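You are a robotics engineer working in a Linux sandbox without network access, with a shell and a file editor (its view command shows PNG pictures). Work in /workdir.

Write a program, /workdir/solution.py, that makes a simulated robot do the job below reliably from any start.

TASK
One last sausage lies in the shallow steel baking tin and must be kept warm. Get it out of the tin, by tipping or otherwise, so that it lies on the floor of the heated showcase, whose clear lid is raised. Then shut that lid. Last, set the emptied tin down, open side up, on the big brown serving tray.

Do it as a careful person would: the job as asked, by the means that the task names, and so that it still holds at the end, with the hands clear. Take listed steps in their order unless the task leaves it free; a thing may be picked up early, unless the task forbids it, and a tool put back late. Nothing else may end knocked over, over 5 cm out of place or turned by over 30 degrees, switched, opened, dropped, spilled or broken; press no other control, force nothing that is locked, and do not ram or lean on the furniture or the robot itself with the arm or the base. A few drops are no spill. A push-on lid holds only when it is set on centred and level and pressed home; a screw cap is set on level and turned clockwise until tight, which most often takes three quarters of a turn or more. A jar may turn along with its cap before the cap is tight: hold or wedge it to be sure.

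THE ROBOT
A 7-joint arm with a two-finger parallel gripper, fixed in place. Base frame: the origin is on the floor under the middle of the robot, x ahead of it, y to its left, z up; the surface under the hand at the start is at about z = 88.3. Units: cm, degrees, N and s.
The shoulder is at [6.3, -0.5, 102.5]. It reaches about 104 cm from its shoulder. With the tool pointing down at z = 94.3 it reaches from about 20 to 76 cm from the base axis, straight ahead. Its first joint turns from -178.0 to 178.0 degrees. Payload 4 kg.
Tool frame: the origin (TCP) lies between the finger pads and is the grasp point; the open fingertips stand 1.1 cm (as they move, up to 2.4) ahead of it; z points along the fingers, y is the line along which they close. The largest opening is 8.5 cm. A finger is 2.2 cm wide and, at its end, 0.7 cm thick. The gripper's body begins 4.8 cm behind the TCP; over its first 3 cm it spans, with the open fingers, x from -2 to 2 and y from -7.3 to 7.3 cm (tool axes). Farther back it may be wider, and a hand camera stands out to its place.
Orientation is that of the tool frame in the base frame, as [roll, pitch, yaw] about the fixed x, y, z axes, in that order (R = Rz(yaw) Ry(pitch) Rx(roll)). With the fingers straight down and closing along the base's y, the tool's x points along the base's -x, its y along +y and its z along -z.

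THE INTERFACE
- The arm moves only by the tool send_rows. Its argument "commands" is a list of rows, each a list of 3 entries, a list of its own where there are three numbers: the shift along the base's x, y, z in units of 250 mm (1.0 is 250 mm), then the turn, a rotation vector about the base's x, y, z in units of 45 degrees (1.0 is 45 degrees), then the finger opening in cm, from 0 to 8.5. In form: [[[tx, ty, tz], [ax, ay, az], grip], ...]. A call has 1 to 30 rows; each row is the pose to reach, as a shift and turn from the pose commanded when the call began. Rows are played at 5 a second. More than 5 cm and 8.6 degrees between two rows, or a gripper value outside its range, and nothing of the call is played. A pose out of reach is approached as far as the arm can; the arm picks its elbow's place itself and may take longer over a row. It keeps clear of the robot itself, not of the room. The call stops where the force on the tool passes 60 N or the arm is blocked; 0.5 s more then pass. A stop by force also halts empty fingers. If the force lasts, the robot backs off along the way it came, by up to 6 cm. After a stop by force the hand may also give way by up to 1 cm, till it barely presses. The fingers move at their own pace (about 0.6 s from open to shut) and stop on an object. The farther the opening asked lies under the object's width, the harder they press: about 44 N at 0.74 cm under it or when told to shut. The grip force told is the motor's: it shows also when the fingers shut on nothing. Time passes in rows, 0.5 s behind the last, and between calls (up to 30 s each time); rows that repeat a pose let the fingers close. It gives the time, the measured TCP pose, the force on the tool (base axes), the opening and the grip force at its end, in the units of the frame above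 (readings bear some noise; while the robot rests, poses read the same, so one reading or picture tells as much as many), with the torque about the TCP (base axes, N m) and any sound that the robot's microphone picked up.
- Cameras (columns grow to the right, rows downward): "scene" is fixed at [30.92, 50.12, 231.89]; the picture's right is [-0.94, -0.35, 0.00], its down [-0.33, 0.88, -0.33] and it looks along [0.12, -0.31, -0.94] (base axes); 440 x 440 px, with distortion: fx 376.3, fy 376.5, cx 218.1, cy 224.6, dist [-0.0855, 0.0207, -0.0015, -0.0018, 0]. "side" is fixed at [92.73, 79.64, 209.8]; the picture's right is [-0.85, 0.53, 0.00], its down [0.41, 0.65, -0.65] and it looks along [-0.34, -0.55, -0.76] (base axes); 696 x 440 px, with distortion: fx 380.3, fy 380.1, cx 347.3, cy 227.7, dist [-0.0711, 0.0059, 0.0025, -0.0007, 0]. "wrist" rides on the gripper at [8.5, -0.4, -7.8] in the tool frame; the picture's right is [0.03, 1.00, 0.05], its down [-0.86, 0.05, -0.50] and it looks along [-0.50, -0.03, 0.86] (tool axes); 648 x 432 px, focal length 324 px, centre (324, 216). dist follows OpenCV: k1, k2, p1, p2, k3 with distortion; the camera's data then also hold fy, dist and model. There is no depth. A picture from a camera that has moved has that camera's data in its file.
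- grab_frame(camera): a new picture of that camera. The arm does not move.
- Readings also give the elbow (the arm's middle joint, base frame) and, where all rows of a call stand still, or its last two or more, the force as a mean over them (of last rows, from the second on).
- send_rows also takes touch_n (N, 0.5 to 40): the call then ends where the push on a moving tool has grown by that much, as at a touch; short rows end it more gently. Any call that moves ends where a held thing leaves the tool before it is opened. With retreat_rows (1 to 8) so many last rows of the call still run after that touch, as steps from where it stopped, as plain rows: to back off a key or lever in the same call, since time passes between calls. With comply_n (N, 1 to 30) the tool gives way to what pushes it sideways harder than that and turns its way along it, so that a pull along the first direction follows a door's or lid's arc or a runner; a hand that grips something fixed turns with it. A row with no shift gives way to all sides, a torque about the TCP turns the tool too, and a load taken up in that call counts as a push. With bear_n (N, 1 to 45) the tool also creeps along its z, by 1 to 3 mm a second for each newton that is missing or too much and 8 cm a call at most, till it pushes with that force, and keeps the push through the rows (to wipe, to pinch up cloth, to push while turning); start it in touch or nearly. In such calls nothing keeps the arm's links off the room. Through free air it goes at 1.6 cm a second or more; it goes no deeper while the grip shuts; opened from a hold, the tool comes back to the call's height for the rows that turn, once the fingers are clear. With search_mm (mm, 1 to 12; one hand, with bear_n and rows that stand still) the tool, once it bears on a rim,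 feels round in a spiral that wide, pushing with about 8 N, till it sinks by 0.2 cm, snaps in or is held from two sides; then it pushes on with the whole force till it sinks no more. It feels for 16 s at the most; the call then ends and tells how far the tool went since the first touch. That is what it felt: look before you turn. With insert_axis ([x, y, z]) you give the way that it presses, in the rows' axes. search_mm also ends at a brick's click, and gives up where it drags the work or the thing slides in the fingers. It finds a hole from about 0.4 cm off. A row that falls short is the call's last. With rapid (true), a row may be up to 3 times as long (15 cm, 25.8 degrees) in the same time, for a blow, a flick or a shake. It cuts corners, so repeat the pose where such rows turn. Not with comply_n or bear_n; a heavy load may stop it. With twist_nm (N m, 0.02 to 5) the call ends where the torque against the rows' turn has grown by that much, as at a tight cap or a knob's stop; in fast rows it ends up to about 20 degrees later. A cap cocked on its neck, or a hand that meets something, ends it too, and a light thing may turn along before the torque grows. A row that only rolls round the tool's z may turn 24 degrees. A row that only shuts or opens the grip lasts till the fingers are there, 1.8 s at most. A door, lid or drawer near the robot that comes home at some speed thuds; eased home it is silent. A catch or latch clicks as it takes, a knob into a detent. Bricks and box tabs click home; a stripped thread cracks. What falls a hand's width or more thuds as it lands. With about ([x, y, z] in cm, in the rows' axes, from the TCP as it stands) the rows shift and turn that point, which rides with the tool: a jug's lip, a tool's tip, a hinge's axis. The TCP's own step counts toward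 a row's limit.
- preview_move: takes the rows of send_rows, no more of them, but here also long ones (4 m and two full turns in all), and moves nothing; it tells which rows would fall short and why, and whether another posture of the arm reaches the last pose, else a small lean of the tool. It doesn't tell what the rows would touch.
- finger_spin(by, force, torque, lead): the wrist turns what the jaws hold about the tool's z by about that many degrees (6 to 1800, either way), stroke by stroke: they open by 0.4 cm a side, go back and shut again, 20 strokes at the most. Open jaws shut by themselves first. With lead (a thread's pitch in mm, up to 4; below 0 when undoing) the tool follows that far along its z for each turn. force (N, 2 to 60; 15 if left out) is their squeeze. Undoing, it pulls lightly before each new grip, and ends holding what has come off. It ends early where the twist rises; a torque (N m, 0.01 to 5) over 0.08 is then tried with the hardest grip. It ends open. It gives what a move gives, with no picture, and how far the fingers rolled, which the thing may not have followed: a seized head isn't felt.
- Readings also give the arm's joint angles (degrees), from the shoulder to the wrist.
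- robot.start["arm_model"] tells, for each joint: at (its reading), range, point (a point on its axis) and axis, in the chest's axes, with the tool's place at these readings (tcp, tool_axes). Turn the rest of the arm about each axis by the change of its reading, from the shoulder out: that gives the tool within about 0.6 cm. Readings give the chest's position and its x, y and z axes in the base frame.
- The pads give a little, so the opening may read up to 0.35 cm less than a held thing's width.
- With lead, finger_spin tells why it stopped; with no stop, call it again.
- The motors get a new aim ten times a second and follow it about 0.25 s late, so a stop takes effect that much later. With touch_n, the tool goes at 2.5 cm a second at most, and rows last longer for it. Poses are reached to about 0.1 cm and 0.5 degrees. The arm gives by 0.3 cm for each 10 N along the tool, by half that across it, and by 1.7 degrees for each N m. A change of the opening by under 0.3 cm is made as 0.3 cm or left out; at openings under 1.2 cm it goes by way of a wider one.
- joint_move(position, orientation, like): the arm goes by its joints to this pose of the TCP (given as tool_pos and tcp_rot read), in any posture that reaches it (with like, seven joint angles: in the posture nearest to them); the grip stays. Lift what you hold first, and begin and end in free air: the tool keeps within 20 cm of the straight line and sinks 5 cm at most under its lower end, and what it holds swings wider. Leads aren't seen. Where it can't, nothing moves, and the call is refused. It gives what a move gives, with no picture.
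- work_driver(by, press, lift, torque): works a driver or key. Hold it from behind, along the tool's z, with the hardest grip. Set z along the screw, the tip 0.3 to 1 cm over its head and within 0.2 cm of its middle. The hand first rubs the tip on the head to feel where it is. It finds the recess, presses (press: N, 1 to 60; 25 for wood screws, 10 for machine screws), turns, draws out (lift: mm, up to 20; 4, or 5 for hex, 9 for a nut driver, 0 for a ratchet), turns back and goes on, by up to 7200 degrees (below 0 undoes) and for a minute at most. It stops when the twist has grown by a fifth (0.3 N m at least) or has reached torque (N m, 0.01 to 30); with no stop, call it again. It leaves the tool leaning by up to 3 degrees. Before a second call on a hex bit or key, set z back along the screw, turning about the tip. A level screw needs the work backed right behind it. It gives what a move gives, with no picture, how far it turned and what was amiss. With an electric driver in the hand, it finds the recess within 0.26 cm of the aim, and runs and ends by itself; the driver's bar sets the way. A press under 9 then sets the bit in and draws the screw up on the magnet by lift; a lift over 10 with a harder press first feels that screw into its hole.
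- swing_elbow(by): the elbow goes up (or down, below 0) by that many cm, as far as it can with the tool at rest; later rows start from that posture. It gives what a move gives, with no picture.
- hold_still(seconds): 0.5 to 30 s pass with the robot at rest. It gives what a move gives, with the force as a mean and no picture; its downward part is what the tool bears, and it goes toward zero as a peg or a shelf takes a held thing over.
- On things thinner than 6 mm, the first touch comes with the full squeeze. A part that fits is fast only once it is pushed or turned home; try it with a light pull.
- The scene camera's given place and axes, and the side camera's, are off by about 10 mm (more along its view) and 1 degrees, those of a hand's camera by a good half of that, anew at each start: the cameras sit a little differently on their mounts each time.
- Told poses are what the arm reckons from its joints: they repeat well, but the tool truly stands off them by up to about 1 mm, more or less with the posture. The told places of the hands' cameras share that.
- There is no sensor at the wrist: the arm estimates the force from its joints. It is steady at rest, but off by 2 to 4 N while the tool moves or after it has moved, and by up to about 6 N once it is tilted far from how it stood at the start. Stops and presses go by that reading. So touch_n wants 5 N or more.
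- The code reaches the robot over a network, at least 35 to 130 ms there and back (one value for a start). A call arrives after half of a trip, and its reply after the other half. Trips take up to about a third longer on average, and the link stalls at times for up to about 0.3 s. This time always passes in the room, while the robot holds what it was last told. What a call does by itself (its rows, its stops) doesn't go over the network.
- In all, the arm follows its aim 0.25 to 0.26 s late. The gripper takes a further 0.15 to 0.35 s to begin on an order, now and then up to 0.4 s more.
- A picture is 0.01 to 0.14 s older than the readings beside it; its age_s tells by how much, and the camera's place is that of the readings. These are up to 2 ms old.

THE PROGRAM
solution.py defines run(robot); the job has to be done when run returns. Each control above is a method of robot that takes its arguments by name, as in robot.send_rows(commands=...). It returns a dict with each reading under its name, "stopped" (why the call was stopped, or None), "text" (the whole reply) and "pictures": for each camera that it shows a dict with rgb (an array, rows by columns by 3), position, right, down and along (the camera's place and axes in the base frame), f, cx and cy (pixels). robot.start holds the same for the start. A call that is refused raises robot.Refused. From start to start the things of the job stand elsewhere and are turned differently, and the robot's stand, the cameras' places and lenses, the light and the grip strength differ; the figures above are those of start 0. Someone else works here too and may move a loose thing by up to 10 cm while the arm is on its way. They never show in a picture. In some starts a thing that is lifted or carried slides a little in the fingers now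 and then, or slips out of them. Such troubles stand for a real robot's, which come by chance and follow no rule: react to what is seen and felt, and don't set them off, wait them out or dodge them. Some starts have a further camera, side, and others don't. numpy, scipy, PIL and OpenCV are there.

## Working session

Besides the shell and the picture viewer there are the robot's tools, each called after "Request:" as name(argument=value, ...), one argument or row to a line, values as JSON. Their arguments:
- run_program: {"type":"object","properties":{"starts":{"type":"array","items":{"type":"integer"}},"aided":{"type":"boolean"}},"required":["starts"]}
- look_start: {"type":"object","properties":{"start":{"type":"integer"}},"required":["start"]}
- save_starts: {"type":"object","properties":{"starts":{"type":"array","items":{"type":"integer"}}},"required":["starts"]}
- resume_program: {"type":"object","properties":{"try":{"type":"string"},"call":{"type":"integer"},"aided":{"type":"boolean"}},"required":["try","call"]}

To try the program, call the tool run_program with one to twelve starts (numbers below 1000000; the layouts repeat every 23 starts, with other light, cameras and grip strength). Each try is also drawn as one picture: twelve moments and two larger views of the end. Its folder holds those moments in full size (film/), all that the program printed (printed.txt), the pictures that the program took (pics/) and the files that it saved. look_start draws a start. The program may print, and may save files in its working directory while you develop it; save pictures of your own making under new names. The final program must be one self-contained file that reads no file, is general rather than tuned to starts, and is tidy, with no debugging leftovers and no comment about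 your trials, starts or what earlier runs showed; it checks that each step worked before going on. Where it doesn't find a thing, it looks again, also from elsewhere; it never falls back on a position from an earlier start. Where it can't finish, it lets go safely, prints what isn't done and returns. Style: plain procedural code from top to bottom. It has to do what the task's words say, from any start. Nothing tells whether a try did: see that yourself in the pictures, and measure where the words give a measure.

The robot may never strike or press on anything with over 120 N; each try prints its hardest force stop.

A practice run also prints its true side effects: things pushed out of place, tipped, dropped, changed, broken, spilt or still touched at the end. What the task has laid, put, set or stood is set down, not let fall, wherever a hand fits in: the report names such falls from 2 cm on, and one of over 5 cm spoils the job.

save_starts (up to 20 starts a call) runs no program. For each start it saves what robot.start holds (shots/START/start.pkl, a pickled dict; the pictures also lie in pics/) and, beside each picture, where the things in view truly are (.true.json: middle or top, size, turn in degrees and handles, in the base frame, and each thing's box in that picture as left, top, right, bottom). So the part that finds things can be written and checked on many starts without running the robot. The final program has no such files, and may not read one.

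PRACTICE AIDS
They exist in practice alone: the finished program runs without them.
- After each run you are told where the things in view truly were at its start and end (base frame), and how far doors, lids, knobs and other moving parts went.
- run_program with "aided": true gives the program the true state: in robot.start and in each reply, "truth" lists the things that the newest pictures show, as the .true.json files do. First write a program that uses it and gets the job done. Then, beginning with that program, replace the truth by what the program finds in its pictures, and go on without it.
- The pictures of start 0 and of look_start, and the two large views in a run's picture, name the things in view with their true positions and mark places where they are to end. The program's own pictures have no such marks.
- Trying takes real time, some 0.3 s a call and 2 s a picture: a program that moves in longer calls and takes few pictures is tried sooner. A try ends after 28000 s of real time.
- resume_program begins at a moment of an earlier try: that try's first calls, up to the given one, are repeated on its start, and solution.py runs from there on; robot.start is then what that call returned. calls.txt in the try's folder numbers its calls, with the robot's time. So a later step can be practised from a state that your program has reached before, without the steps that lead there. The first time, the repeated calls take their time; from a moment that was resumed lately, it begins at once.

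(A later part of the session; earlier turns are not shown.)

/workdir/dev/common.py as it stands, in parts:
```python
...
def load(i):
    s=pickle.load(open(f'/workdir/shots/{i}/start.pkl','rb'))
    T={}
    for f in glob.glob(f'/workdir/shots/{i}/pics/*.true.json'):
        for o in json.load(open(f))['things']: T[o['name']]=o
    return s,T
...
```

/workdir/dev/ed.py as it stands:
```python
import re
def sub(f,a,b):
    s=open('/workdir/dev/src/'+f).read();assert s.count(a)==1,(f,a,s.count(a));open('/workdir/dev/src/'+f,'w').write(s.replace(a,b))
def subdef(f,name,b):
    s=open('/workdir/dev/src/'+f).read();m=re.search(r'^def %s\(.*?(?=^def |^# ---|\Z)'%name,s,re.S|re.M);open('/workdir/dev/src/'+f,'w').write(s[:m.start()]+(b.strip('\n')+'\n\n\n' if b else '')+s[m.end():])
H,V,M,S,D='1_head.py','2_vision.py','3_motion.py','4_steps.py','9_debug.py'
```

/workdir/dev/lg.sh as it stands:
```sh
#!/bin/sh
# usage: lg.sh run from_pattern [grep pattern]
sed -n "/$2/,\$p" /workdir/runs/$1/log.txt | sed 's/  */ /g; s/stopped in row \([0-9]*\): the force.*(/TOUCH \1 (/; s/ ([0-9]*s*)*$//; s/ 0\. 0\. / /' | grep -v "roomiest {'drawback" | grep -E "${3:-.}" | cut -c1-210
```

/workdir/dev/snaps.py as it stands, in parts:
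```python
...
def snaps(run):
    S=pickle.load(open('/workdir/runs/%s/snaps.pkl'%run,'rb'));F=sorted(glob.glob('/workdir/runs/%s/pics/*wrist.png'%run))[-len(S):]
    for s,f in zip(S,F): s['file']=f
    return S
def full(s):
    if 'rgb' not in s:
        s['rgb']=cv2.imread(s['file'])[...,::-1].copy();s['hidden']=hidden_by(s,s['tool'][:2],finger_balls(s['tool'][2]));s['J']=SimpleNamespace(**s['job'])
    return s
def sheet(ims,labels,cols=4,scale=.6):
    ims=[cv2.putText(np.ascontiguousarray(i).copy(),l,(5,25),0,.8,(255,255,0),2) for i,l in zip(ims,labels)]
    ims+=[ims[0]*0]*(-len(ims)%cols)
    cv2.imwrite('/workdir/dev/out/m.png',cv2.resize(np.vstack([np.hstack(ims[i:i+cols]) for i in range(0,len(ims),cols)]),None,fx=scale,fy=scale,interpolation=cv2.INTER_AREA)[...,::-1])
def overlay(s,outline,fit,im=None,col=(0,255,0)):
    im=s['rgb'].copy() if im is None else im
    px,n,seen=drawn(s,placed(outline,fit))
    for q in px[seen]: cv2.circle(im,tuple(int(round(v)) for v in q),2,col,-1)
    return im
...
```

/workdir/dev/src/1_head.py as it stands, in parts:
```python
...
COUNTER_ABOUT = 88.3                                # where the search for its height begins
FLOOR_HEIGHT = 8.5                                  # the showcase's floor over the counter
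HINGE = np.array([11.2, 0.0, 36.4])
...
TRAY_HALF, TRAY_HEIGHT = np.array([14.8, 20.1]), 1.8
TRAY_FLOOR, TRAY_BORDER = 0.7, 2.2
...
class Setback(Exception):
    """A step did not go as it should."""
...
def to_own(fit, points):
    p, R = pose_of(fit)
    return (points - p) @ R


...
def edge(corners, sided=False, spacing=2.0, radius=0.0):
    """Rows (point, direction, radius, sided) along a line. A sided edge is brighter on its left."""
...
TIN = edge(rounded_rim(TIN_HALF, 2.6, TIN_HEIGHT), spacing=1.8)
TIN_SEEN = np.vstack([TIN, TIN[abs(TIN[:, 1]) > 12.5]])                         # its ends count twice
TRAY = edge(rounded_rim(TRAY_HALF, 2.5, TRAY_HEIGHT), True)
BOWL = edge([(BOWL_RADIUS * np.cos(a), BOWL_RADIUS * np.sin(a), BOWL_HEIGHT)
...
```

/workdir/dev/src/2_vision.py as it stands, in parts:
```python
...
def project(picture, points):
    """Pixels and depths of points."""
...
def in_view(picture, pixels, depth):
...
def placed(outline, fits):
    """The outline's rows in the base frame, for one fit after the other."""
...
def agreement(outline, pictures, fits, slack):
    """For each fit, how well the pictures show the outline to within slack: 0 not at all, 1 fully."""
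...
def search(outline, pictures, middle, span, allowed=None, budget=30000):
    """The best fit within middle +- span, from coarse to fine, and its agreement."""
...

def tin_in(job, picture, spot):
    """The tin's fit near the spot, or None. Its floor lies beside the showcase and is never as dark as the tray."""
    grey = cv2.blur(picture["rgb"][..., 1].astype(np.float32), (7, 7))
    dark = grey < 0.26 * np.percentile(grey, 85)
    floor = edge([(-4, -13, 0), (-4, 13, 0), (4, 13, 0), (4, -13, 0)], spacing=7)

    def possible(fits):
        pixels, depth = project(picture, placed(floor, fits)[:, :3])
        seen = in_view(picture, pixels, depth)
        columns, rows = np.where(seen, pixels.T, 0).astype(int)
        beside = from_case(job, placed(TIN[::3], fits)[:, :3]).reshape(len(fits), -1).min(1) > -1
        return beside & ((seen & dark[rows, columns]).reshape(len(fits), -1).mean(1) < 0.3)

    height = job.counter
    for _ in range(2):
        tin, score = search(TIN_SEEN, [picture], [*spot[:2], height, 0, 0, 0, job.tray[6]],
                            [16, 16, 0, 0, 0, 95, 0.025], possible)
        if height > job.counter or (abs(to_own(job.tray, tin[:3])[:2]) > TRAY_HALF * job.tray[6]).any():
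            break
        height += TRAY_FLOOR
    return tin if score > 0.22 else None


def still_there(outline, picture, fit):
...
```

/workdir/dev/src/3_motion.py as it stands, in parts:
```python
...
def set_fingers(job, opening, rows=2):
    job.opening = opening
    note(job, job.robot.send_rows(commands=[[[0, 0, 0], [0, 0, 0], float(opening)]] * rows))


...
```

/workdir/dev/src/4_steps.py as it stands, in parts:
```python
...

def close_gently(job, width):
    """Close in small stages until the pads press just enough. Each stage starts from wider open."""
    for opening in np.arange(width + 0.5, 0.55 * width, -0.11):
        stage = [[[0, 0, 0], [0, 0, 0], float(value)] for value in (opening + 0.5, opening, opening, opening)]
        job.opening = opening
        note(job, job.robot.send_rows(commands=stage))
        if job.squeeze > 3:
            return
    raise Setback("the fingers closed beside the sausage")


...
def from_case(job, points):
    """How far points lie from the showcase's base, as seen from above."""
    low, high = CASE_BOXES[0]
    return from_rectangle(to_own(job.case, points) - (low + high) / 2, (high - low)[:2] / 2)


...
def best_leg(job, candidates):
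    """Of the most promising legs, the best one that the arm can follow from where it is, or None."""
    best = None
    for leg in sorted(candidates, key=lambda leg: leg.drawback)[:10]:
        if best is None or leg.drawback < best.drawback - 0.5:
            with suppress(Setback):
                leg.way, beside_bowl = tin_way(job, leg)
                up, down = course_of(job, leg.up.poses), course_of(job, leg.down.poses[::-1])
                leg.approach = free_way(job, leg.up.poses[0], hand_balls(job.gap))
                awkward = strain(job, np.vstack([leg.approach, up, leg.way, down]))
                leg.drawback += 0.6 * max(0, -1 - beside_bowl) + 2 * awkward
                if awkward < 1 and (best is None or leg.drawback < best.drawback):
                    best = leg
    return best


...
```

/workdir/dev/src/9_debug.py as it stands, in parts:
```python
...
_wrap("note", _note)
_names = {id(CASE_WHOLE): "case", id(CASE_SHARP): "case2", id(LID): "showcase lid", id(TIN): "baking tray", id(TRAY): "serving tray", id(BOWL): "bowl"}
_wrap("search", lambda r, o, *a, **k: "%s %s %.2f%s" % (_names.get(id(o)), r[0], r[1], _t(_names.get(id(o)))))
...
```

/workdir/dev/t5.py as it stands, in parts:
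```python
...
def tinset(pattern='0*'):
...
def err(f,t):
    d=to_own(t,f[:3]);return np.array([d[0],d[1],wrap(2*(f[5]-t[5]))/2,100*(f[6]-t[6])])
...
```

Request:
resume_program(
  try="030_start79",
  call=27,
  aided=true,
)

```text
start 79: the program ran to its end; ended at 334 s after 176 calls; force stops 0; side effects: sausage is still touched; picture: runs/034_start79/film.png
truly, at the start (base frame, cm): sausage middle [34.0, 16.1, 88.9], turned -89.0 degrees; heated showcase floor top [71.4, -16.2, 96.1], turned -89.0 degrees; showcase lid middle [69.0, -16.2, 145.7], turned to 66.8 degrees (shut 0.0, open 72.0); baking tray middle [34.0, 16.2, 88.2], turned -89.0 degrees; serving tray middle [68.5, 53.0, 88.6], turned 103.0 degrees
truly, at the end (base frame, cm): sausage middle [34.3, 16.1, 88.9], turned -88.0 degrees; heated showcase floor top [71.4, -16.2, 96.1], turned -89.0 degrees; showcase lid middle [69.0, -16.2, 145.7], turned to 66.8 degrees (shut 0.0, open 72.0); baking tray middle [34.0, 16.2, 88.2], turned -89.0 degrees; serving tray middle [68.5, 53.0, 88.6], turned 103.0 degrees; cereal bowl middle [27.4, 47.6, 90.2], turned -105.0 degrees
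truly, parts that move: showcase lid turns from 0 (shut) to 72 (open) degrees: 66.8 at the start, 66.8 to 66.8 on the way, 66.8 at the end
.92/4.0 | [1.5] 2.28/0.0 [1.6] 1.92/3.3 | [1.6] 2.28/0.1 [1.5] 1.92/3.2 | [1.6] 2.28/0.1 [1.5] 1.92/3.3 |
1.82 [1.6] 2.28/0.1 [1.5] 1.92/3.5 | [1.6] 2.28/0.2 [1.5] 1.92/3.5 | [1.4] 2.28/0.0 [1.5] 1.92/3.4 | [1.4] 2.28/0.1 [1.3] 1.92/4.2 |
1.82 [1.6] 2.28/0.1 [1.5] 1.92/3.6 | [1.5] 2.28/0.0 [1.6] 1.92/2.9 | [1.5] 2.28/0.1 [1.6] 1.92/4.0 | [1.3] 2.28/0.1 [1.6] 1.92/3.4 |
1.82 [1.5] 2.28/0.1 [1.6] 1.92/3.7 | [1.3] 2.28/0.1 [1.6] 1.92/3.3 | [1.7] 2.28/0.1 [1.6] 1.92/3.6 | [1.5] 2.28/0.1 [1.4] 1.92/3.8 |
1.82 [1.3] 2.40/0.2 [1.6] 1.92/3.9 | [1.5] 2.28/0.0 [1.3] 1.92/3.6 | [1.4] 2.28/0.0 [1.5] 1.92/3.2 | [1.6] 2.28/0.0 [1.5] 1.92/3.1 |
1.82 [1.6] 2.28/0.1 [1.5] 1.92/2.9 | [1.6] 2.28/0.1 [1.5] 1.92/3.3 | [1.6] 2.28/0.1 [1.5] 1.92/3.8 | [1.6] 2.28/0.1 [1.5] 1.92/3.7 |
1.82 [1.6] 2.28/0.0 [1.5] 1.92/3.7 | [1.4] 2.28/0.0 [1.5] 1.92/3.7 | [1.6] 2.28/0.1 [1.3] 1.92/3.2 | [1.5] 2.28/0.0 [1.4] 1.92/4.1 |
1.82 [1.6] 2.28/0.0 [1.3] 1.92/3.2 | [1.5] 2.28/0.0 [1.6] 1.92/3.5 | [1.3] 2.28/0.1 [1.4] 1.92/3.6 | [1.5] 2.28/0.1 [1.4] 1.92/3.0 |
1.82 [1.5] 2.28/0.1 [1.4] 1.92/3.5 | [1.5] 2.36/0.1 [1.6] 1.92/3.0 | [1.3] 2.36/0.1 [1.4] 1.92/3.7 | [1.5] 2.40/0.0 [1.6] 1.92/3.5 |
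1.82 [1.3] 2.40/0.0 [1.5] 1.92/3.1 | [1.4] 2.28/0.1 [1.6] 1.92/3.5 | [1.3] 2.28/0.0 [1.5] 1.92/3.4 | [1.6] 2.28/0.1 [1.5] 1.92/4.4 |
1.82 [1.6] 2.28/0.1 [1.3] 1.92/3.5 | [1.4] 2.28/0.1 [1.5] 1.92/3.3 | [1.6] 2.28/0.1 [1.5] 1.92/3.9 | [1.6] 2.28/0.1 [1.3] 1.92/3.2 |
1.82 [1.4] 2.28/0.1 [1.5] 1.92/3.8 | [1.5] 2.28/0.1 [1.4] 1.92/3.4 | [1.5] 2.28/0.0 [1.4] 1.92/3.5 | [1.5] 2.28/0.1 [1.6] 1.92/2.6 |
1.82 [1.5] 2.28/0.1 [1.6] 1.92/3.3 | [1.5] 2.28/0.0 [1.4] 1.92/3.4 | [1.5] 2.28/0.0 [1.6] 1.92/3.8 | [1.5] 2.28/0.0 [1.4] 1.92/3.3 |
1.82 [1.5] 2.28/0.2 [1.4] 1.92/3.3 | [1.5] 2.28/0.1 [1.6] 1.92/3.6 | [1.3] 2.28/0.1 [1.6] 1.92/3.4 | [1.5] 2.36/0.0 [1.4] 1.92/3.0 |
1.82 [1.3] 2.28/0.0 [1.4] 1.92/3.4 | [1.5] 2.36/0.1 [1.6] 1.92/4.3 | [1.5] 2.28/0.1 [1.5] 1.92/3.6 | [1.4] 2.28/0.0 [1.5] 1.92/3.5 |
1.82 [1.4] 2.28/0.0 [1.5] 1.92/3.2 | [1.4] 2.28/0.0 [1.3] 1.92/3.5 | [1.6] 2.28/0.1 [1.5] 1.92/3.6 | [1.6] 2.28/0.1 [1.3] 1.92/3.8 |
1.82 [1.6] 2.28/0.1 [1.3] 1.92/3.7 | [1.6] 2.36/0.1 [1.5] 1.92/3.4 | [1.5] 2.36/0.0 [1.6] 1.92/4.0 | [1.4] 2.28/0.0 [1.3] 1.92/3.9 |
1.82 [1.5] 2.28/0.1 [1.6] 1.92/4.0 | [1.5] 2.28/0.1 [1.6] 1.92/3.9 | [1.5] 2.28/0.0 [1.4] 1.92/3.3 | [1.5] 2.28/0.2 [1.4] 1.92/3.4 |
1.82 [1.5] 2.28/0.0 [1.4] 1.92/3.4 | [1.5] 2.36/0.1 [1.6] 1.92/3.8 | [1.3] 2.36/0.0 [1.4] 1.92/3.3 | [1.5] 2.28/0.2 [1.4] 1.92/3.3 |
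```

```bash
cd /workdir/dev; cat > e2.py <<'EOF'
from ed import *
subdef(S,'close_gently','''
def close_gently(job, width):
    """Close in small stages until the pads press just enough. Each stage starts from rest, wider open."""
    for opening in np.arange(width + 0.35, 0.55 * width, -0.1):
        set_fingers(job, opening + 0.5, rows=3)
        set_fingers(job, opening, rows=3)
        if job.squeeze > 3:
            return
    raise Setback("the fingers closed beside the sausage")
''')
sub(D,'id(TIN): "baking tray"','id(TIN_SEEN): "baking tray"')
EOF
python3 e2.py; ./lg.sh 030_start88 "t196 follow" "search|snapshot|still" | head -16
cat > v1.py <<'EOF'
from snaps import *
S=snaps('030_start88');ims=[];L=[]
for k in (20,21,22,23):
    s=full(S[k-1]);J=s['J'];t=s['truth']['baking tray'];tr=np.array([*t['centre'][:2],J.counter,0,0,t['yaw']+90,t['size'][0]/30.7])
    f=tin_in(J,s,J.tin_spot);g=search(TIN_SEEN,[s],tr,[.6,.6,0,0,0,2,.03]);print(k,J.tray[6],f,agreement(TIN_SEEN,[s],f[None],.1) if f is not None else '',tr,g)
    im=overlay(s,TIN,tr)
    if f is not None: overlay(s,TIN,f,im,(255,0,0))
    ims.append(im);L.append(str(k))
sheet(ims,L,2,1)
EOF
python3 v1.py
```

```text
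t198 snapshot 19
t198 search serving tray [77.58 64.83 88.15 2.88 1.06] 0.58 TRUE [77.4, 64.9, 89.3] yaw 93.0 tilt 0
t204 snapshot 20
t204 search bowl [18.63 -6.43 88.15 0. 0.95] 0.29
t204 search None [ 24.3 -2.46 88.15 -87.2 1.04] 0.32
t207 snapshot 21
t207 search None [ 13.69 -10.18 88.15 -1.13 1.04] 0.25
t207 snapshot 22
t207 search None [ 13.69 -10.21 88.15 -1.67 1.05] 0.27
t224 snapshot 23
t224 search None [13.38 -9.8 87.91 -1.13 1.05] 0.10
t224 search None [ 2.9 -17.23 88.15 2.71 1.05] 0.14
t224 still_there False
t224 snapshot 24
t224 search None [10.8 2.24 88.15 -1.26 1.05] 0.20
t231 snapshot 25
20 1.060332660335385 [24.31 -2.41 88.15  0.    0.   92.75  1.04] [0.32] [32.1   5.8  88.15  0.    0.    5.    1.06] (array([31.84,  5.51, 88.15,  0.  ,  0.  ,  5.07,  1.05]), np.float64(0.3327479687604037))
21 1.060332660335385 [ 13.66 -10.14  88.15   0.     0.    -1.41   1.05] [0.26] [32.1   5.8  88.15  0.    0.    5.    1.06] (array([31.98,  5.69, 88.15,  0.  ,  0.  ,  5.77,  1.06]), np.float64(0.21411699327555567))
22 1.060332660335385 [ 13.67 -10.19  88.15   0.     0.    -1.63   1.05] [0.27] [32.1   5.8  88.15  0.    0.    5.    1.06] (array([31.9 ,  5.62, 88.15,  0.  ,  0.  ,  5.81,  1.05]), np.float64(0.21016278050162573))
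23 1.060332660335385 None  [32.1   5.8  88.15  0.    0.    5.    1.06] (array([31.57,  5.22, 88.15,  0.  ,  0.  ,  6.35,  1.03]), np.float64(0.09299214590679515))
```

View /workdir/dev/out/m.png

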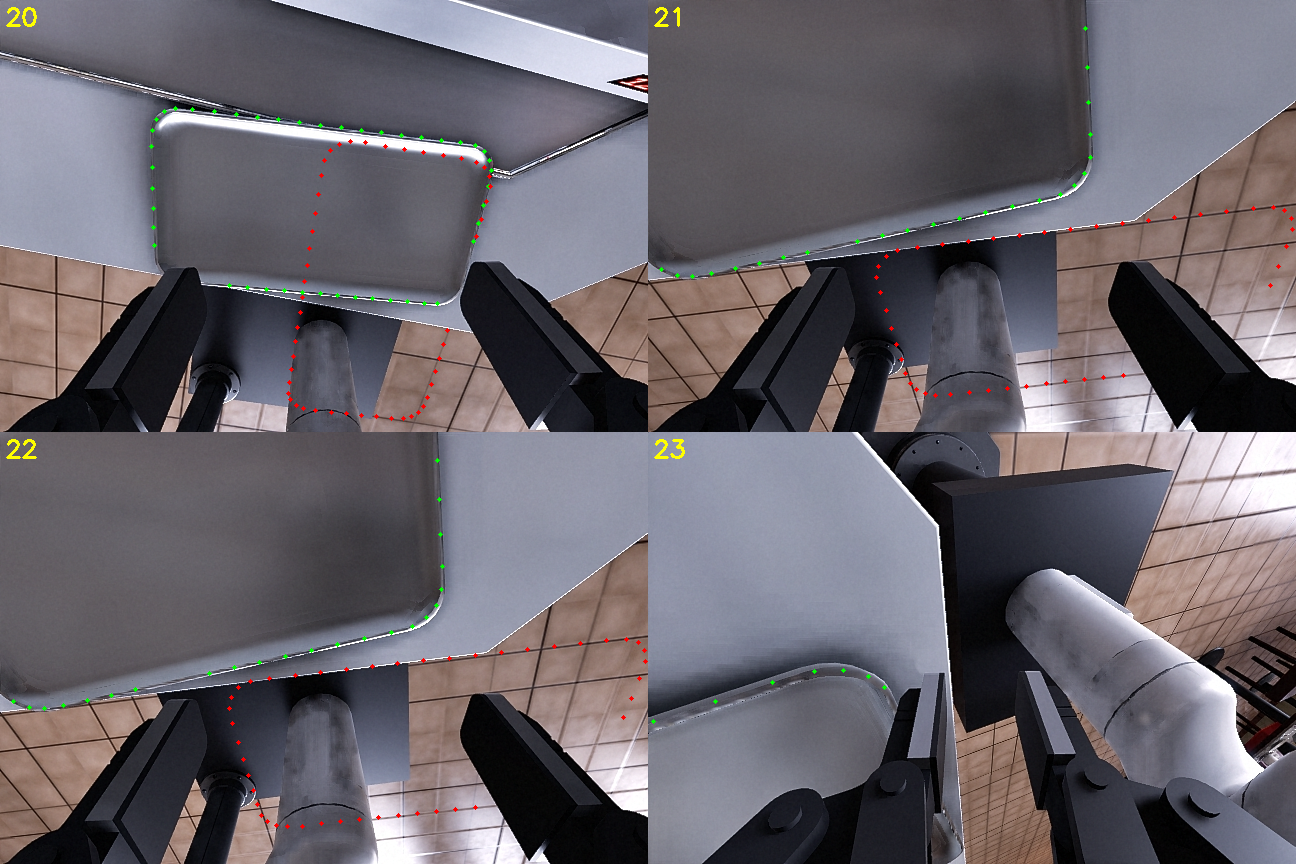

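```bash
cd /workdir/dev; cat t5.py; ls /workdir/runs | tr '\n' ' '; ls /workdir/runs/*/snaps.pkl | wc -l; du -sh /workdir/runs
```

```text
from snaps import *
import snaps as sn, os, re, time
_em=edge_maps
def cached(p,r):
    c=p.setdefault('cache',{})
    if r not in c: c[r]=_em(p,r)
    return c[r]
sn.edge_maps=cached
def tinset(pattern='0*'):
    out=[]
    for d in sorted(glob.glob('/workdir/runs/%s/snaps.pkl'%pattern)):
        run=d.split('/')[-2]
        try: S=snaps(run)
        except Exception as e: continue
        for k,s in enumerate(S):
            J=s['job'];t=s['truth'].get('baking tray')
            if not t or J.get('case') is None or J.get('tray') is None or J['lid']>3 or t['tilt']>4: continue
            true=np.array([*t['centre'][:2],J['counter'],0,0,wrap(2*(t['yaw']+90))/2,t['size'][0]/30.7])
            if t['centre'][2]-s['truth'].get('heated showcase floor',{'top':[0,0,J['case'][2]]})['top'][2]>-7.55: true[2]+=.7
            s['true']=true;J['tray']=np.array(J['tray']);s['id']='%s:%d'%(run,k+1);h=s['tool'][0][2]-J['counter']
            aim=s['position']+s['along']*(J['counter']-s['position'][2])/s['along'][2];s['aim']=aim;dist=np.linalg.norm(aim-s['position'])
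            s['kind']='pinch' if s['tool'][2]<1 else 'hover' if h<10 and s['tool'][2]<3 else 'lid' if s['tool'][2]<5 else 'tray' if dist>47 else 'look' if abs(aim-true[:3])[:2].max()<15 else 'none'
            s['range']=dist;out.append(s)
    return out
def err(f,t):
    d=to_own(t,f[:3]);return np.array([d[0],d[1],wrap(2*(f[5]-t[5]))/2,100*(f[6]-t[6])])
def outline(long,short,corner):
    c=np.array(rounded_rim(TIN_HALF,2.6,TIN_HEIGHT));rows=[]
    for a,b in zip(c,c[1:]):
        L=np.linalg.norm(b-a);rows.append(edge([a,b],spacing=long if L>20 else short if L>5 else corner))
    return np.vstack(rows)
if __name__=='__main__':
    D=tinset();from collections import Counter;print(Counter(s['kind'] for s in D))
    for s in D[int(sys.argv[1])::2]:
        if s['kind'] not in('look','none','tray'): continue
        full(s);J=s['J'];l='%s %s %.0f'%(s['id'],s['kind'],s['range'])
        for O in (outline(1.8,1.8,1.8),outline(2.2,.9,1.8),outline(2.2,1.1,.5)):
            sn.TIN_SEEN=O;f,sc=tin_in(J,s,s['aim']);l+=' | %.2f %s'%(sc,' '.join('%.1f'%v for v in err(f,s['true'])))
        print(l,flush=True);s.pop('cache',0)
003_start0 004_start0 005_start0 006_start0 007_start24 007_start39 007_start42 008_start26 008_start28 008_start31 008_start37 008_start43 008_start44 008_start45 009_start31 010_start0 010_start24 010_start28 010_start38 010_start39 010_start42 011_start47 011_start49 011_start51 011_start53 011_start59 011_start60 011_start61 011_start62 011_start63 011_start64 011_start65 011_start66 012_start53 013_start62 014_start62 015_start62 016_start61 017_start53 018_start62 019_start49 019_start51 019_start53 019_start60 019_start62 019_start64 020_start66 020_start67 020_start68 020_start69 020_start70 020_start71 020_start72 020_start73 020_start74 020_start75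 020_start76 020_start77 021_start71 022_start71 023_start72 024_start72 025_start72 026_start72 027_start74 028_start74 029_start72 030_start71 030_start72 030_start73 030_start74 030_start78 030_start79 030_start80 030_start81 030_start82 030_start84 030_start86 030_start88 031_start79 032_start79 033_start79 034_start79 48
1.1G	/workdir/runs
```

```bash
cd /workdir/dev; cat > t8.py <<'EOF'
from t5 import *
D=tinset();from collections import Counter;print(Counter(s['kind'] for s in D))
FLOOR=edge([(5,12,0),(5,-12,0),(-5,-12,0),(-5,12,0),(5,12,0),(0,12,0),(0,-12,0)],spacing=2.5)
def masks(p):
    rgb=cv2.GaussianBlur(p['rgb'].astype(np.float32),(0,0),1.5)
    grey=np.log(rgb.mean(2)+25)
    return cv2.morphologyEx(grey,cv2.MORPH_GRADIENT,np.ones((13,13),np.uint8))
def busy(p,f,m):
    px,d=project(p,placed(FLOOR,f)[:,:3]);seen=in_view(p,px,d);c,r=px[seen].T.astype(int);return m[r,c]
if __name__=='__main__':
  R=[]
  for s in D:
    if s['kind']!='look':continue
    full(s);b=busy(s,s['true'],masks(s));R.append((s['id'],len(b),[(b>t).mean() for t in (.1,.15,.2,.3)],s))
  A=np.array([r[2] for r in R]);print(len(A));print(np.percentile(A,[50,80,90,95,99,100],axis=0))
  W=sorted(R,key=lambda r:-r[2][1])[:12]
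  sheet([overlay(r[3],FLOOR,r[3]['true']) for r in W],['%s %.2f'%(r[0],r[2][1]) for r in W])
EOF
python3 t8.py
```

```text
Counter({'look': 319, 'tray': 139, 'hover': 118, 'lid': 93, 'none': 50, 'pinch': 17})
319
[[0.   0.   0.   0.  ]
 [0.09 0.   0.   0.  ]
 [0.16 0.03 0.   0.  ]
 [0.22 0.08 0.03 0.  ]
 [0.37 0.16 0.14 0.08]
 [0.4  0.21 0.16 0.09]]
```

View /workdir/dev/out/m.png

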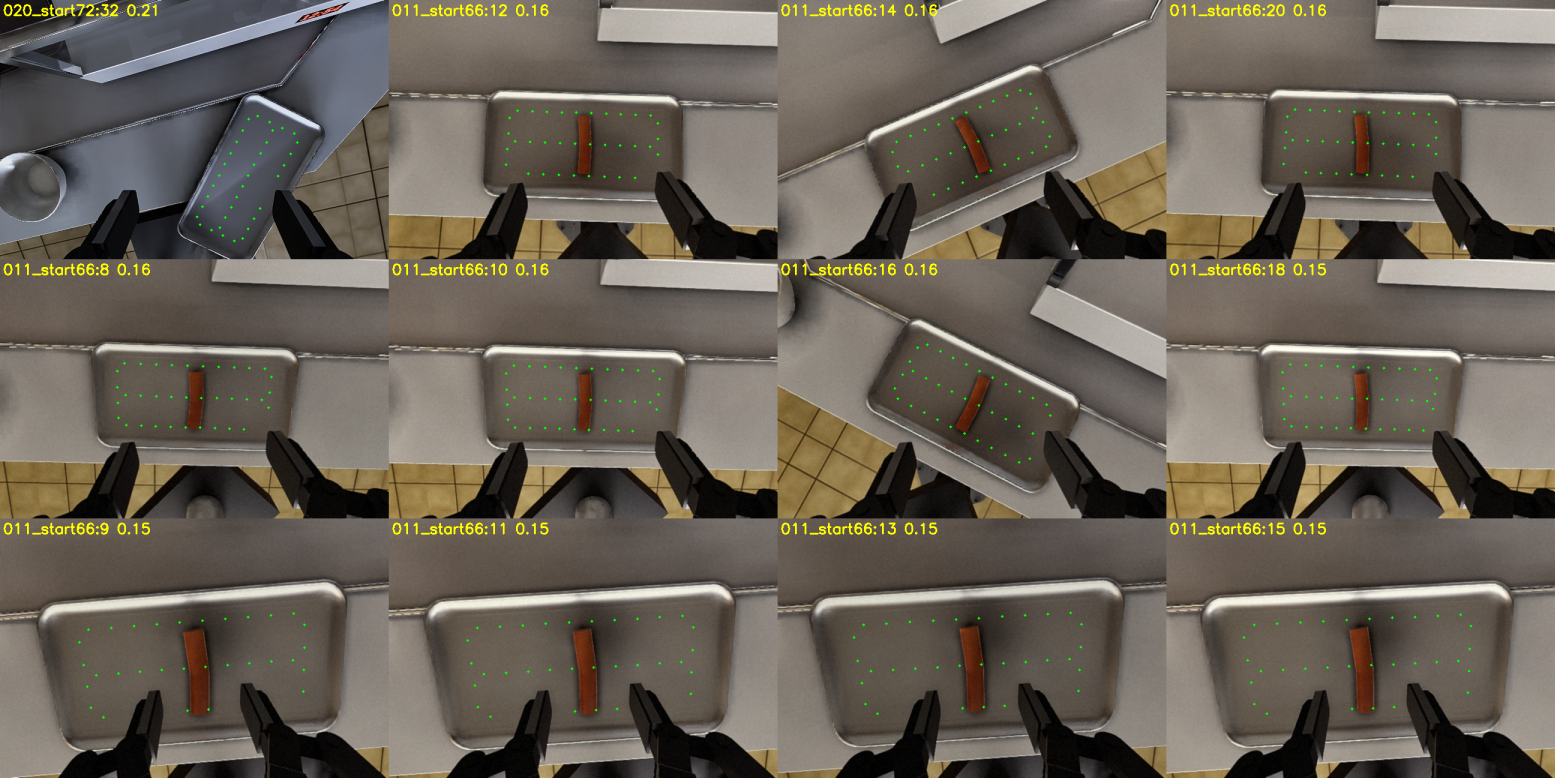

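```bash
cd /workdir/dev; cat > e3.py <<'EOF'
from ed import *
subdef(V,'tin_in','''
def tin_in(job, picture, spot):
    """The tin's fit near the spot, or None. It lies beside the showcase; its floor is plain and not dark."""
    grey = cv2.GaussianBlur(picture["rgb"][..., 1].astype(np.float32), (0, 0), 1.5)
    contrast = cv2.morphologyEx(np.log(grey + 25), cv2.MORPH_GRADIENT, np.ones((13, 13), np.uint8))
    unlike = (contrast > 0.2) | (grey < 0.24 * np.percentile(grey, 85))

    def possible(fits):
        pixels, depth = project(picture, placed(TIN_FLOOR, fits)[:, :3])
        seen = in_view(picture, pixels, depth).reshape(len(fits), -1)
        columns, rows = np.where(seen.ravel(), pixels.T, 0).astype(int)
        plain = (seen & unlike[rows, columns].reshape(seen.shape)).sum(1) < 0.15 * seen.sum(1)
        return plain & (from_case(job, placed(TIN[::3], fits)[:, :3]).reshape(len(fits), -1).min(1) > -1)

    height = job.counter
    for _ in range(2):
        tin, score = search(TIN_SEEN, [picture], [*spot[:2], height, 0, 0, 0, job.tray[6]],
                            [16, 16, 0, 0, 0, 95, 0.025], possible)
        if height > job.counter or (abs(to_own(job.tray, tin[:3])[:2]) > TRAY_HALF * job.tray[6]).any():
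            break
        height += TRAY_FLOOR
    return tin if score > 0.22 else None
''')
sub(H,"TRAY = edge(","TIN_FLOOR = np.vstack([edge([(x, -13, 0), (x, 13, 0)], spacing=2.2) for x in (-4.3, 0, 4.3)])\nTRAY = edge(")
EOF
python3 e3.py
cat > t9.py <<'EOF'
from t5 import *
_s=sn.search;last={}
def s2(*a,**k):
    r=_s(*a,**k);last['r']=r;return r
sn.search=s2
D=[s for s in tinset(sys.argv[2]) if s['kind'] in('look','none') and '011_start66' not in s['id']];out=[]
for s in D[int(sys.argv[1])::2]:
    full(s);tin_in(s['J'],s,s['aim']);f,sc=last['r'];out.append((s['id'],s['kind'],s['range'],sc,err(f,s['true']),f));s.pop('cache',0);s.pop('rgb')
    pickle.dump(out,open('out/t9_%s.pkl'%sys.argv[1],'wb'))
EOF
cat > t9r.py <<'EOF'
import pickle,numpy as np
R=sorted(pickle.load(open('out/t9_0.pkl','rb'))+pickle.load(open('out/t9_1.pkl','rb')),key=lambda r:r[0])
good=[r for r in R if r[1]=='look' and abs(r[4][0])<1 and abs(r[4][1])<2 and abs(r[4][2])<5]
print(len(R),len(good),np.percentile([r[3] for r in good],[0,1,5,25,50]).round(2))
for r in R:
    if not any(r is g for g in good) and (r[1]=='look' or r[3]>.17): print(r[0],r[1],'%.0f %.2f'%r[2:4],r[4].round(1))
EOF
export OMP_NUM_THREADS=1; (timeout 570 python3 t9.py 0 '0*' & timeout 570 python3 t9.py 1 '0*'; wait); python3 t9r.py
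```

```text
355 299 [0.12 0.17 0.25 0.34 0.38]
011_start61:19 look 20 0.14 [ 1.2 15.2  0.4 -2.6]
011_start61:21 look 20 0.14 [10.3 -5.7  0.5 -1.4]
011_start61:25 look 20 0.14 [10.  -5.5  0.4  2.4]
011_start61:30 look 34 0.15 [1.4 9.8 0.6 2.2]
011_start61:32 look 20 0.14 [10.1 -5.2  0.5  0.5]
011_start61:35 look 34 0.15 [ 1.3 15.5  0.9  2.1]
030_start88:25 none 43 0.22 [-30.4 -23.   -5.3   1.8]
030_start88:35 none 35 0.31 [-54.5 -25.1  -5.6  -1.9]
```

```bash
cd /workdir/dev; cat > v2.py <<'EOF'
from t9r import *
from snaps import *
W=sorted(good,key=lambda r:r[3])[:14];print([(r[0],round(r[2]),round(r[3],2)) for r in W])
W=W[:10]+[r for r in R if r[1]=='none' and r[3]>.2]
ims=[overlay(full(snaps(r[0].split(':')[0])[int(r[0].split(':')[1])-1]),TIN[::2],r[5]) for r in W]
sheet(ims,['%s %.2f'%(r[0],r[3]) for r in W])
EOF
python3 v2.py | tail -1
```

```text
[('011_start62:28', 18, np.float64(0.12)), ('019_start51:33', 20, np.float64(0.15)), ('011_start51:36', 20, np.float64(0.16)), ('019_start51:24', 20, np.float64(0.17)), ('019_start51:28', 20, np.float64(0.18)), ('011_start62:23', 18, np.float64(0.2)), ('030_start88:22', 21, np.float64(0.21)), ('030_start88:21', 21, np.float64(0.21)), ('011_start62:19', 18, np.float64(0.23)), ('019_start49:29', 32, np.float64(0.23)), ('011_start65:17', 20, np.float64(0.23)), ('019_start62:19', 17, np.float64(0.23)), ('019_start49:19', 20, np.float64(0.24)), ('011_start65:27', 19, np.float64(0.24))]
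```

View /workdir/dev/out/m.png

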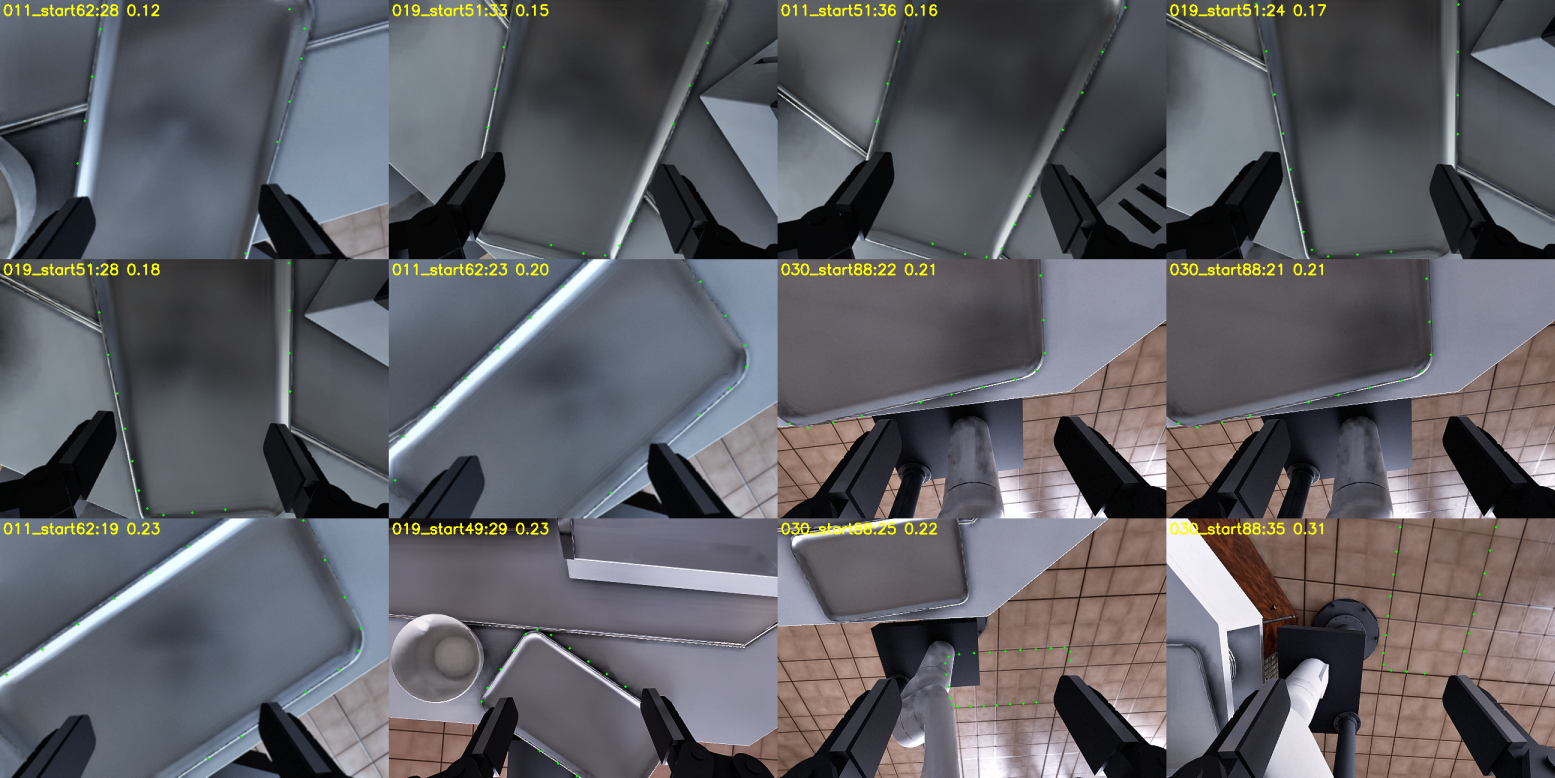

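```bash
cd /workdir/dev; cat > v3.py <<'EOF'
from t9r import *
from snaps import *
ims=[]
for r in R:
  if r[1]=='none' and r[3]>.2:
    p=full(snaps(r[0].split(':')[0])[int(r[0].split(':')[1])-1])
    grey = cv2.GaussianBlur(p["rgb"][..., 1].astype(np.float32), (0, 0), 1.5)
    contrast = cv2.morphologyEx(np.log(grey + 25), cv2.MORPH_GRADIENT, np.ones((13, 13), np.uint8))
    unlike = (contrast > 0.2) | (grey < 0.24 * np.percentile(grey, 85))
    im=p['rgb'].copy();im[unlike,2]=255;ims.append(overlay(p,TIN_FLOOR,r[5],overlay(p,TIN,r[5],im),(255,0,0)));print(r[5])
sheet(ims,['a','b'],2,1)
EOF
python3 v3.py | tail -2
```

```text
[  3.82 -19.76  88.15   0.     0.    -0.26   1.07]
[-20.05 -23.93  88.15   0.     0.    -0.56   1.04]
```

View /workdir/dev/out/m.png

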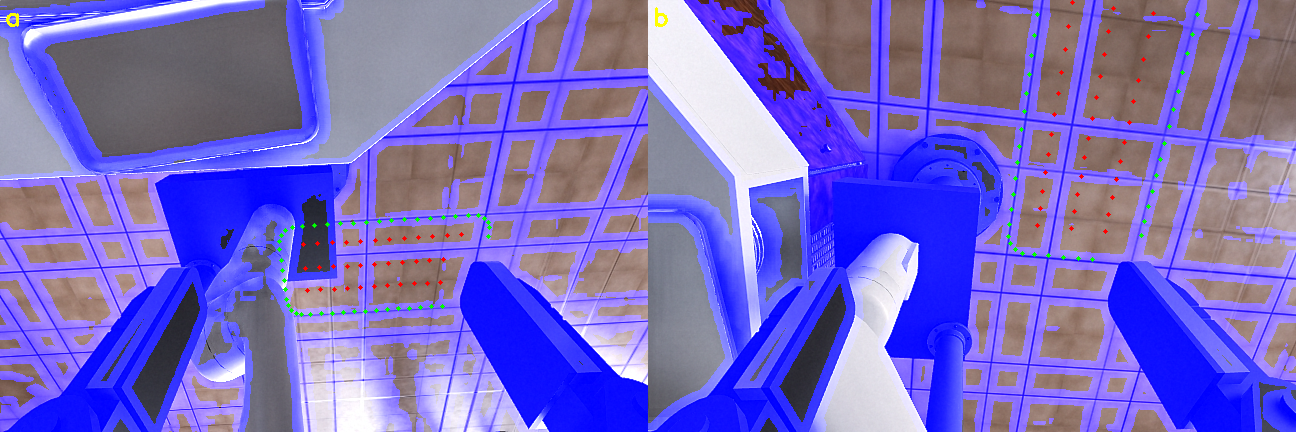

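```bash
cd /workdir/dev; cat > e4.py <<'EOF'
from ed import *
sub(H,"TIN_FLOOR = np.vstack([edge([(x, -13, 0), (x, 13, 0)], spacing=2.2) for x in (-4.3, 0, 4.3)])","TIN_FLOOR = edge([(5 * (-1) ** k, 3 * k - 12, 0) for k in range(9)])")
sub(V,"""        return plain & (from_case(job, placed(TIN[::3], fits)[:, :3]).reshape(len(fits), -1).min(1) > -1)
""","""        beside = from_case(job, placed(TIN[::3], fits)[:, :3]).reshape(len(fits), -1).min(1) > -1
        return plain & beside & (to_own(job.case, fits[:, :3])[:, 0] > COUNTER_FRONT)
""")
sub(V,"score > 0.22","score > 0.2")
sub(H,"FLOOR_HEIGHT = 8.5 ","COUNTER_FRONT = -50                                 # at the farthest, in the showcase's frame\nFLOOR_HEIGHT = 8.5 ")
sub(S,"0.6 * max(0, -1 - beside_bowl)","2.5 * max(0, -1 - beside_bowl)")
EOF
python3 e4.py; for r in 030_start73 030_start84 030_start74 030_start79; do echo $r; ./lg.sh $r "tin_plan" "follow|plan|set_f|SOUND|baking|None" | grep -m1 -B4 -A8 "left the" | cut -c1-190; done
```

```text
030_start73
t164 follow {'touch_n': 6} -> [ 40.2 19.7 89. -31.9 15.9 99.5] | p [40.2 19.61 90.47] gap 2.56 0.0N F [-2.7, -0.9, -1.6] q [ 31 45 -17 79 22 92 47] | TOUCH 14
t166 set_fingers 1.25 p [40.21 19.61 90.47] gap 1.23 0.0N F [-1.9, -0.8, -2.9] q [ 31 45 -17 79 22 92 47]
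t167 follow {'touch_n': 6} -> [ 40.2 19.6 89. -31.8 15.8 99.4] | p [40.23 19.63 90.27] gap 1.23 0.1N F [-1.4, -0.6, -1.9] q [ 31 45 -17 79 22 92 47] | TOUCH 4
t169 set_fingers 0.00 p [40.13 19.6 90.25] gap 0.36 39.4N F [-0.9, -1.0, -2.5] q [ 31 45 -17 80 22 92 47]
t171 follow -> [ 42.8 19.8 106.4 -29.2 -17.4 89.6] | p [43.49 19.87 96.53] gap 0.00 34.7N F [0.0, -0.5, -0.3] q [ 35 35 -15 83 28 88 39] | stopped in row 6: the held thing left the tool; the
t172 set_fingers 1.40 p [43.49 19.85 96.51] gap 1.41 0.1N F [-0.4, -0.5, -1.4] q [ 35 35 -15 82 28 88 39]
t174 follow {'touch_n': 12} -> [ 43.5 21.6 99.5 -30.2 -0.3 94.5] | p [43.43 21.7 99.58] gap 1.41 0.0N F [1.2, -0.7, -2.3] q [ 36 35 -15 77 27 94 40] |
t177 follow -> [ 24.2 10.4 117.1 -0. -0. 29.8] | p [ 24.28 10.38 117.03] gap 1.41 0.0N F [2.5, -0.3, -1.7] q [ 22 -14 -5 95 -1 98 3] |
t181 follow -> [ 56.3 47.6 122.4 30.9 -32.7 43.4] | p [ 56.34 47.53 122.44] gap 1.41 0.2N F [2.2, 1.6, -2.8] q [ 36 23 -13 61 9 51 -5] |
t188 follow -> [ 33.6 16.4 108.6 15.4 -25.8 30.8] | p [ 33.62 16.42 108.58] gap 8.47 0.1N F [-0.1, 1.1, -0.8] q [ 25 -20 -3 122 -3 47 4] |
t189 search None [34.04 17.54 87.57 5.28 1.02] 0.36
t192 follow -> [ 34.1 17.6 101. 8. -12.7 32.1] | p [ 34.06 17.53 101.01] gap 8.47 0.1N F [-0.1, 0.3, -0.3] q [ 25 -4 -6 119 -1 50 1] |
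t192 search None [34.02 17.95 87.57 4.59 1.03] 0.37
030_start84
t187 follow {'touch_n': 6} -> [ 34.6 6.1 90. 10.3 -9.5 -86.9] | p [34.62 6.06 91.07] gap 1.24 0.7N F [0.3, 1.0, 2.0] q [ 12 3 11 135 -20 34 -72] | TOUCH 3
t193 set_fingers 0.00 p [34.6 6.05 91.11] gap 0.56 9.3N F [-0.6, 0.9, 3.9] q [ 12 3 11 135 -20 34 -72]
t194 set_fingers 1.25 p [34.61 6.05 91.05] gap 1.27 0.1N F [0.8, 0.7, 2.8] q [ 12 3 11 135 -20 34 -72]
t197 set_fingers 0.00 p [34.64 6.07 91.14] gap 0.56 30.4N F [1.3, 1.4, 4.9] q [ 12 3 11 135 -20 33 -71]
t198 follow -> [ 37.4 6.2 108.2 9.4 24.5 -89.9] | p [32.69 6.02 96.2 ] gap 0.00 25.2N F [-0.3, -0.1, 0.6] q [ 12 -2 10 127 -13 52 -81] | stopped in row 5: the held thing left the tool; the c
t200 set_fingers 1.40 p [32.7 6.01 96.2 ] gap 1.40 0.0N F [-0.5, -0.2, 0.9] q [ 12 -2 11 127 -13 52 -81]
t202 follow {'touch_n': 12} -> [ 32.5 5.4 99.6 10.4 -3.9 -87.9] | p [32.46 5.35 99.6 ] gap 1.40 0.0N F [-0.5, -0.1, -0.6] q [ 11 -5 11 123 -11 59 -83] |
t206 follow -> [ 24.8 9.4 118.1 -0. -0. 26.5] | p [ 24.78 9.42 118.13] gap 1.40 0.0N F [-0.8, -0.6, 1.6] q [ 36 -14 6 93 2 100 -3] |
t209 follow -> [ 69.9 37.4 123.4 22.7 -38.8 30.3] | p [ 69.94 37.36 123.42] gap 1.40 0.0N F [0.8, -1.3, 1.7] q [34 31 8 47 -6 58 3] |
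t215 follow -> [ 36.5 6. 109.6 5.8 -29.4 11.1] | p [ 36.47 5.9 109.54] gap 8.53 0.1N F [0.0, 0.2, 2.6] q [ 30 -23 12 122 10 51 -12] |
t216 search None [41.04 6.62 88.59 1.38 0.98] 0.41
t218 follow -> [ 37.6 6. 101.6 5.6 -29.5 10.7] | p [ 37.68 5.97 101.59] gap 8.53 0.0N F [0.7, 3.3, 3.5] q [ 29 -16 14 133 11 33 -12] |
t219 search None [41.15 6.67 88.59 0.02 0.98] 0.41
030_start74
t234 follow {'touch_n': 6} -> [58.5 21.9 89.6 31.2 17. 82.8] | p [58.44 21.84 91.07] gap 2.57 0.0N F [-0.8, 1.0, 3.2] q [ -1 52 -15 63 -22 80 80] | TOUCH 13
t236 set_fingers 1.25 p [58.49 21.84 91.08] gap 1.24 0.1N F [-1.5, 0.1, 2.2] q [ -1 52 -15 63 -22 80 80]
t238 follow {'touch_n': 6} -> [58.5 21.8 89.6 31.1 16.9 82.7] | p [58.53 21.83 90.92] gap 1.24 0.0N F [-2.8, -0.2, 3.4] q [ -1 52 -15 62 -22 80 80] | TOUCH 4
t240 set_fingers 0.00 p [58.53 21.84 90.89] gap 0.37 30.2N F [-1.7, 0.7, 2.5] q [ -1 52 -15 62 -22 80 79]
t242 follow -> [ 56.5 21.9 107. 29.9 -17.5 93. ] | p [ 57.03 21.87 101.49] gap 0.00 25.1N F [-0.9, 1.5, 0.4] q [ -7 24 -22 94 -25 45 96] | stopped in row 10: the held thing left the tool; th
t244 set_fingers 1.40 p [ 57.04 21.89 101.53] gap 1.40 0.1N F [-1.2, 1.3, 0.3] q [ -7 24 -22 94 -25 45 96]
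t246 follow {'touch_n': 12} -> [ 56.2 20.2 104.4 30.1 -14.7 92.4] | p [ 56.26 20.08 104.43] gap 1.40 0.1N F [0.0, 2.4, -0.8] q [ -9 21 -22 92 -25 50 96] |
t249 follow -> [ 24.7 9.5 117.7 -0. -0. 26.8] | p [ 24.64 9.53 117.61] gap 1.40 0.1N F [0.5, -0.4, 0.6] q [ -5 -15 -20 94 -5 100 11] |
t254 follow -> [ 73.5 24.2 123. 15.2 -42.4 19.7] | p [ 73.57 24.21 122.97] gap 1.40 0.1N F [-0.1, 2.4, -1.9] q [20 26 2 55 -2 54 1] |
t259 follow -> [ 53.9 24.2 109.3 6.8 -13.4 26.8] | p [ 53.79 24.27 109.33] gap 8.53 0.1N F [0.3, 0.3, -0.1] q [28 20 1 75 0 70 0] |
t260 search None [52.64 23.3 88.17 -2.36 1. ] 0.40
t262 follow -> [ 52.7 23.3 101.6 6.7 -13.4 26.5] | p [ 52.67 23.24 101.64] gap 8.53 0.0N F [0.4, -0.2, 1.7] q [26 20 0 89 -1 56 1] |
t263 search None [52.64 23.51 88.17 -3.3 0.99] 0.37
030_start79
t175 set_fingers 1.25 p [41.86 17.7 90.58] gap 1.28 0.1N F [1.2, -1.5, -2.8] q [ 32 50 -16 74 27 100 44]
t176 follow {'touch_n': 6} -> [ 41.9 17.7 88.9 -41. 16.5 97.4] | p [41.87 17.74 90.42] gap 1.28 0.0N F [0.0, -1.8, -0.5] q [ 32 50 -16 74 27 100 44] | TOUCH 4
t178 set_fingers 0.00 p [41.83 17.64 90.34] gap 0.36 32.4N F [1.2, -1.8, -2.5] q [ 32 50 -16 74 27 100 45]
t182 follow -> [ 39.8 17.7 106.3 -40.5 -15.6 83.5] | p [ 39.89 17.74 106.42] gap 0.36 32.6N F [-0.5, -1.4, -4.5] q [ 46 24 -12 88 38 97 19] |
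t182 follow -> [ 53.9 50.8 107. 39.9 17.1 -94.4] | p [ 39.93 16.3 106.33] gap 0.00 28.9N F [-0.8, -2.0, -1.2] q [ 44 28 -9 82 33 103 13] | stopped in row 4: the held thing left the tool; the
t184 set_fingers 1.40 p [ 39.93 16.3 106.34] gap 1.40 0.1N F [-0.6, -2.1, -1.4] q [ 44 28 -9 82 33 103 13]
t186 follow {'touch_n': 12} -> [ 39.7 18.7 108.9 -43.2 -4.8 68.3] | p [ 39.65 18.64 108.86] gap 1.40 0.0N F [0.3, -2.2, -2.1] q [ 46 29 -9 76 33 109 14] |
t189 follow -> [ 25. 9.1 117.1 -0. -0. 25.6] | p [ 24.92 9.14 117.12] gap 1.40 0.1N F [-0.2, 0.5, -0.7] q [ 30 -14 3 95 1 98 -2] |
t192 follow -> [ 58.9 44.6 122.5 29. -34.4 40.2] | p [ 58.93 44.68 122.46] gap 1.40 0.0N F [-0.1, -0.2, 2.0] q [37 23 -4 61 2 51 -1] |
t198 follow -> [ 32.2 14.3 108.6 14.4 -26.3 28.7] | p [ 32.2 14.28 108.58] gap 8.52 0.1N F [-0.5, 1.5, 2.0] q [ 32 -23 2 124 2 49 -2] |
t198 search None [38.08 16.03 87.62 -8.89 1. ] 0.42
t201 follow -> [ 35. 14.5 100.6 13.4 -26.8 26.5] | p [ 34.94 14.44 100.59] gap 8.52 0.1N F [-1.1, 0.8, 2.3] q [ 31 -14 4 134 2 30 -2] |
t202 search None [38.08 15.88 87.62 -7.99 1. ] 0.38
```

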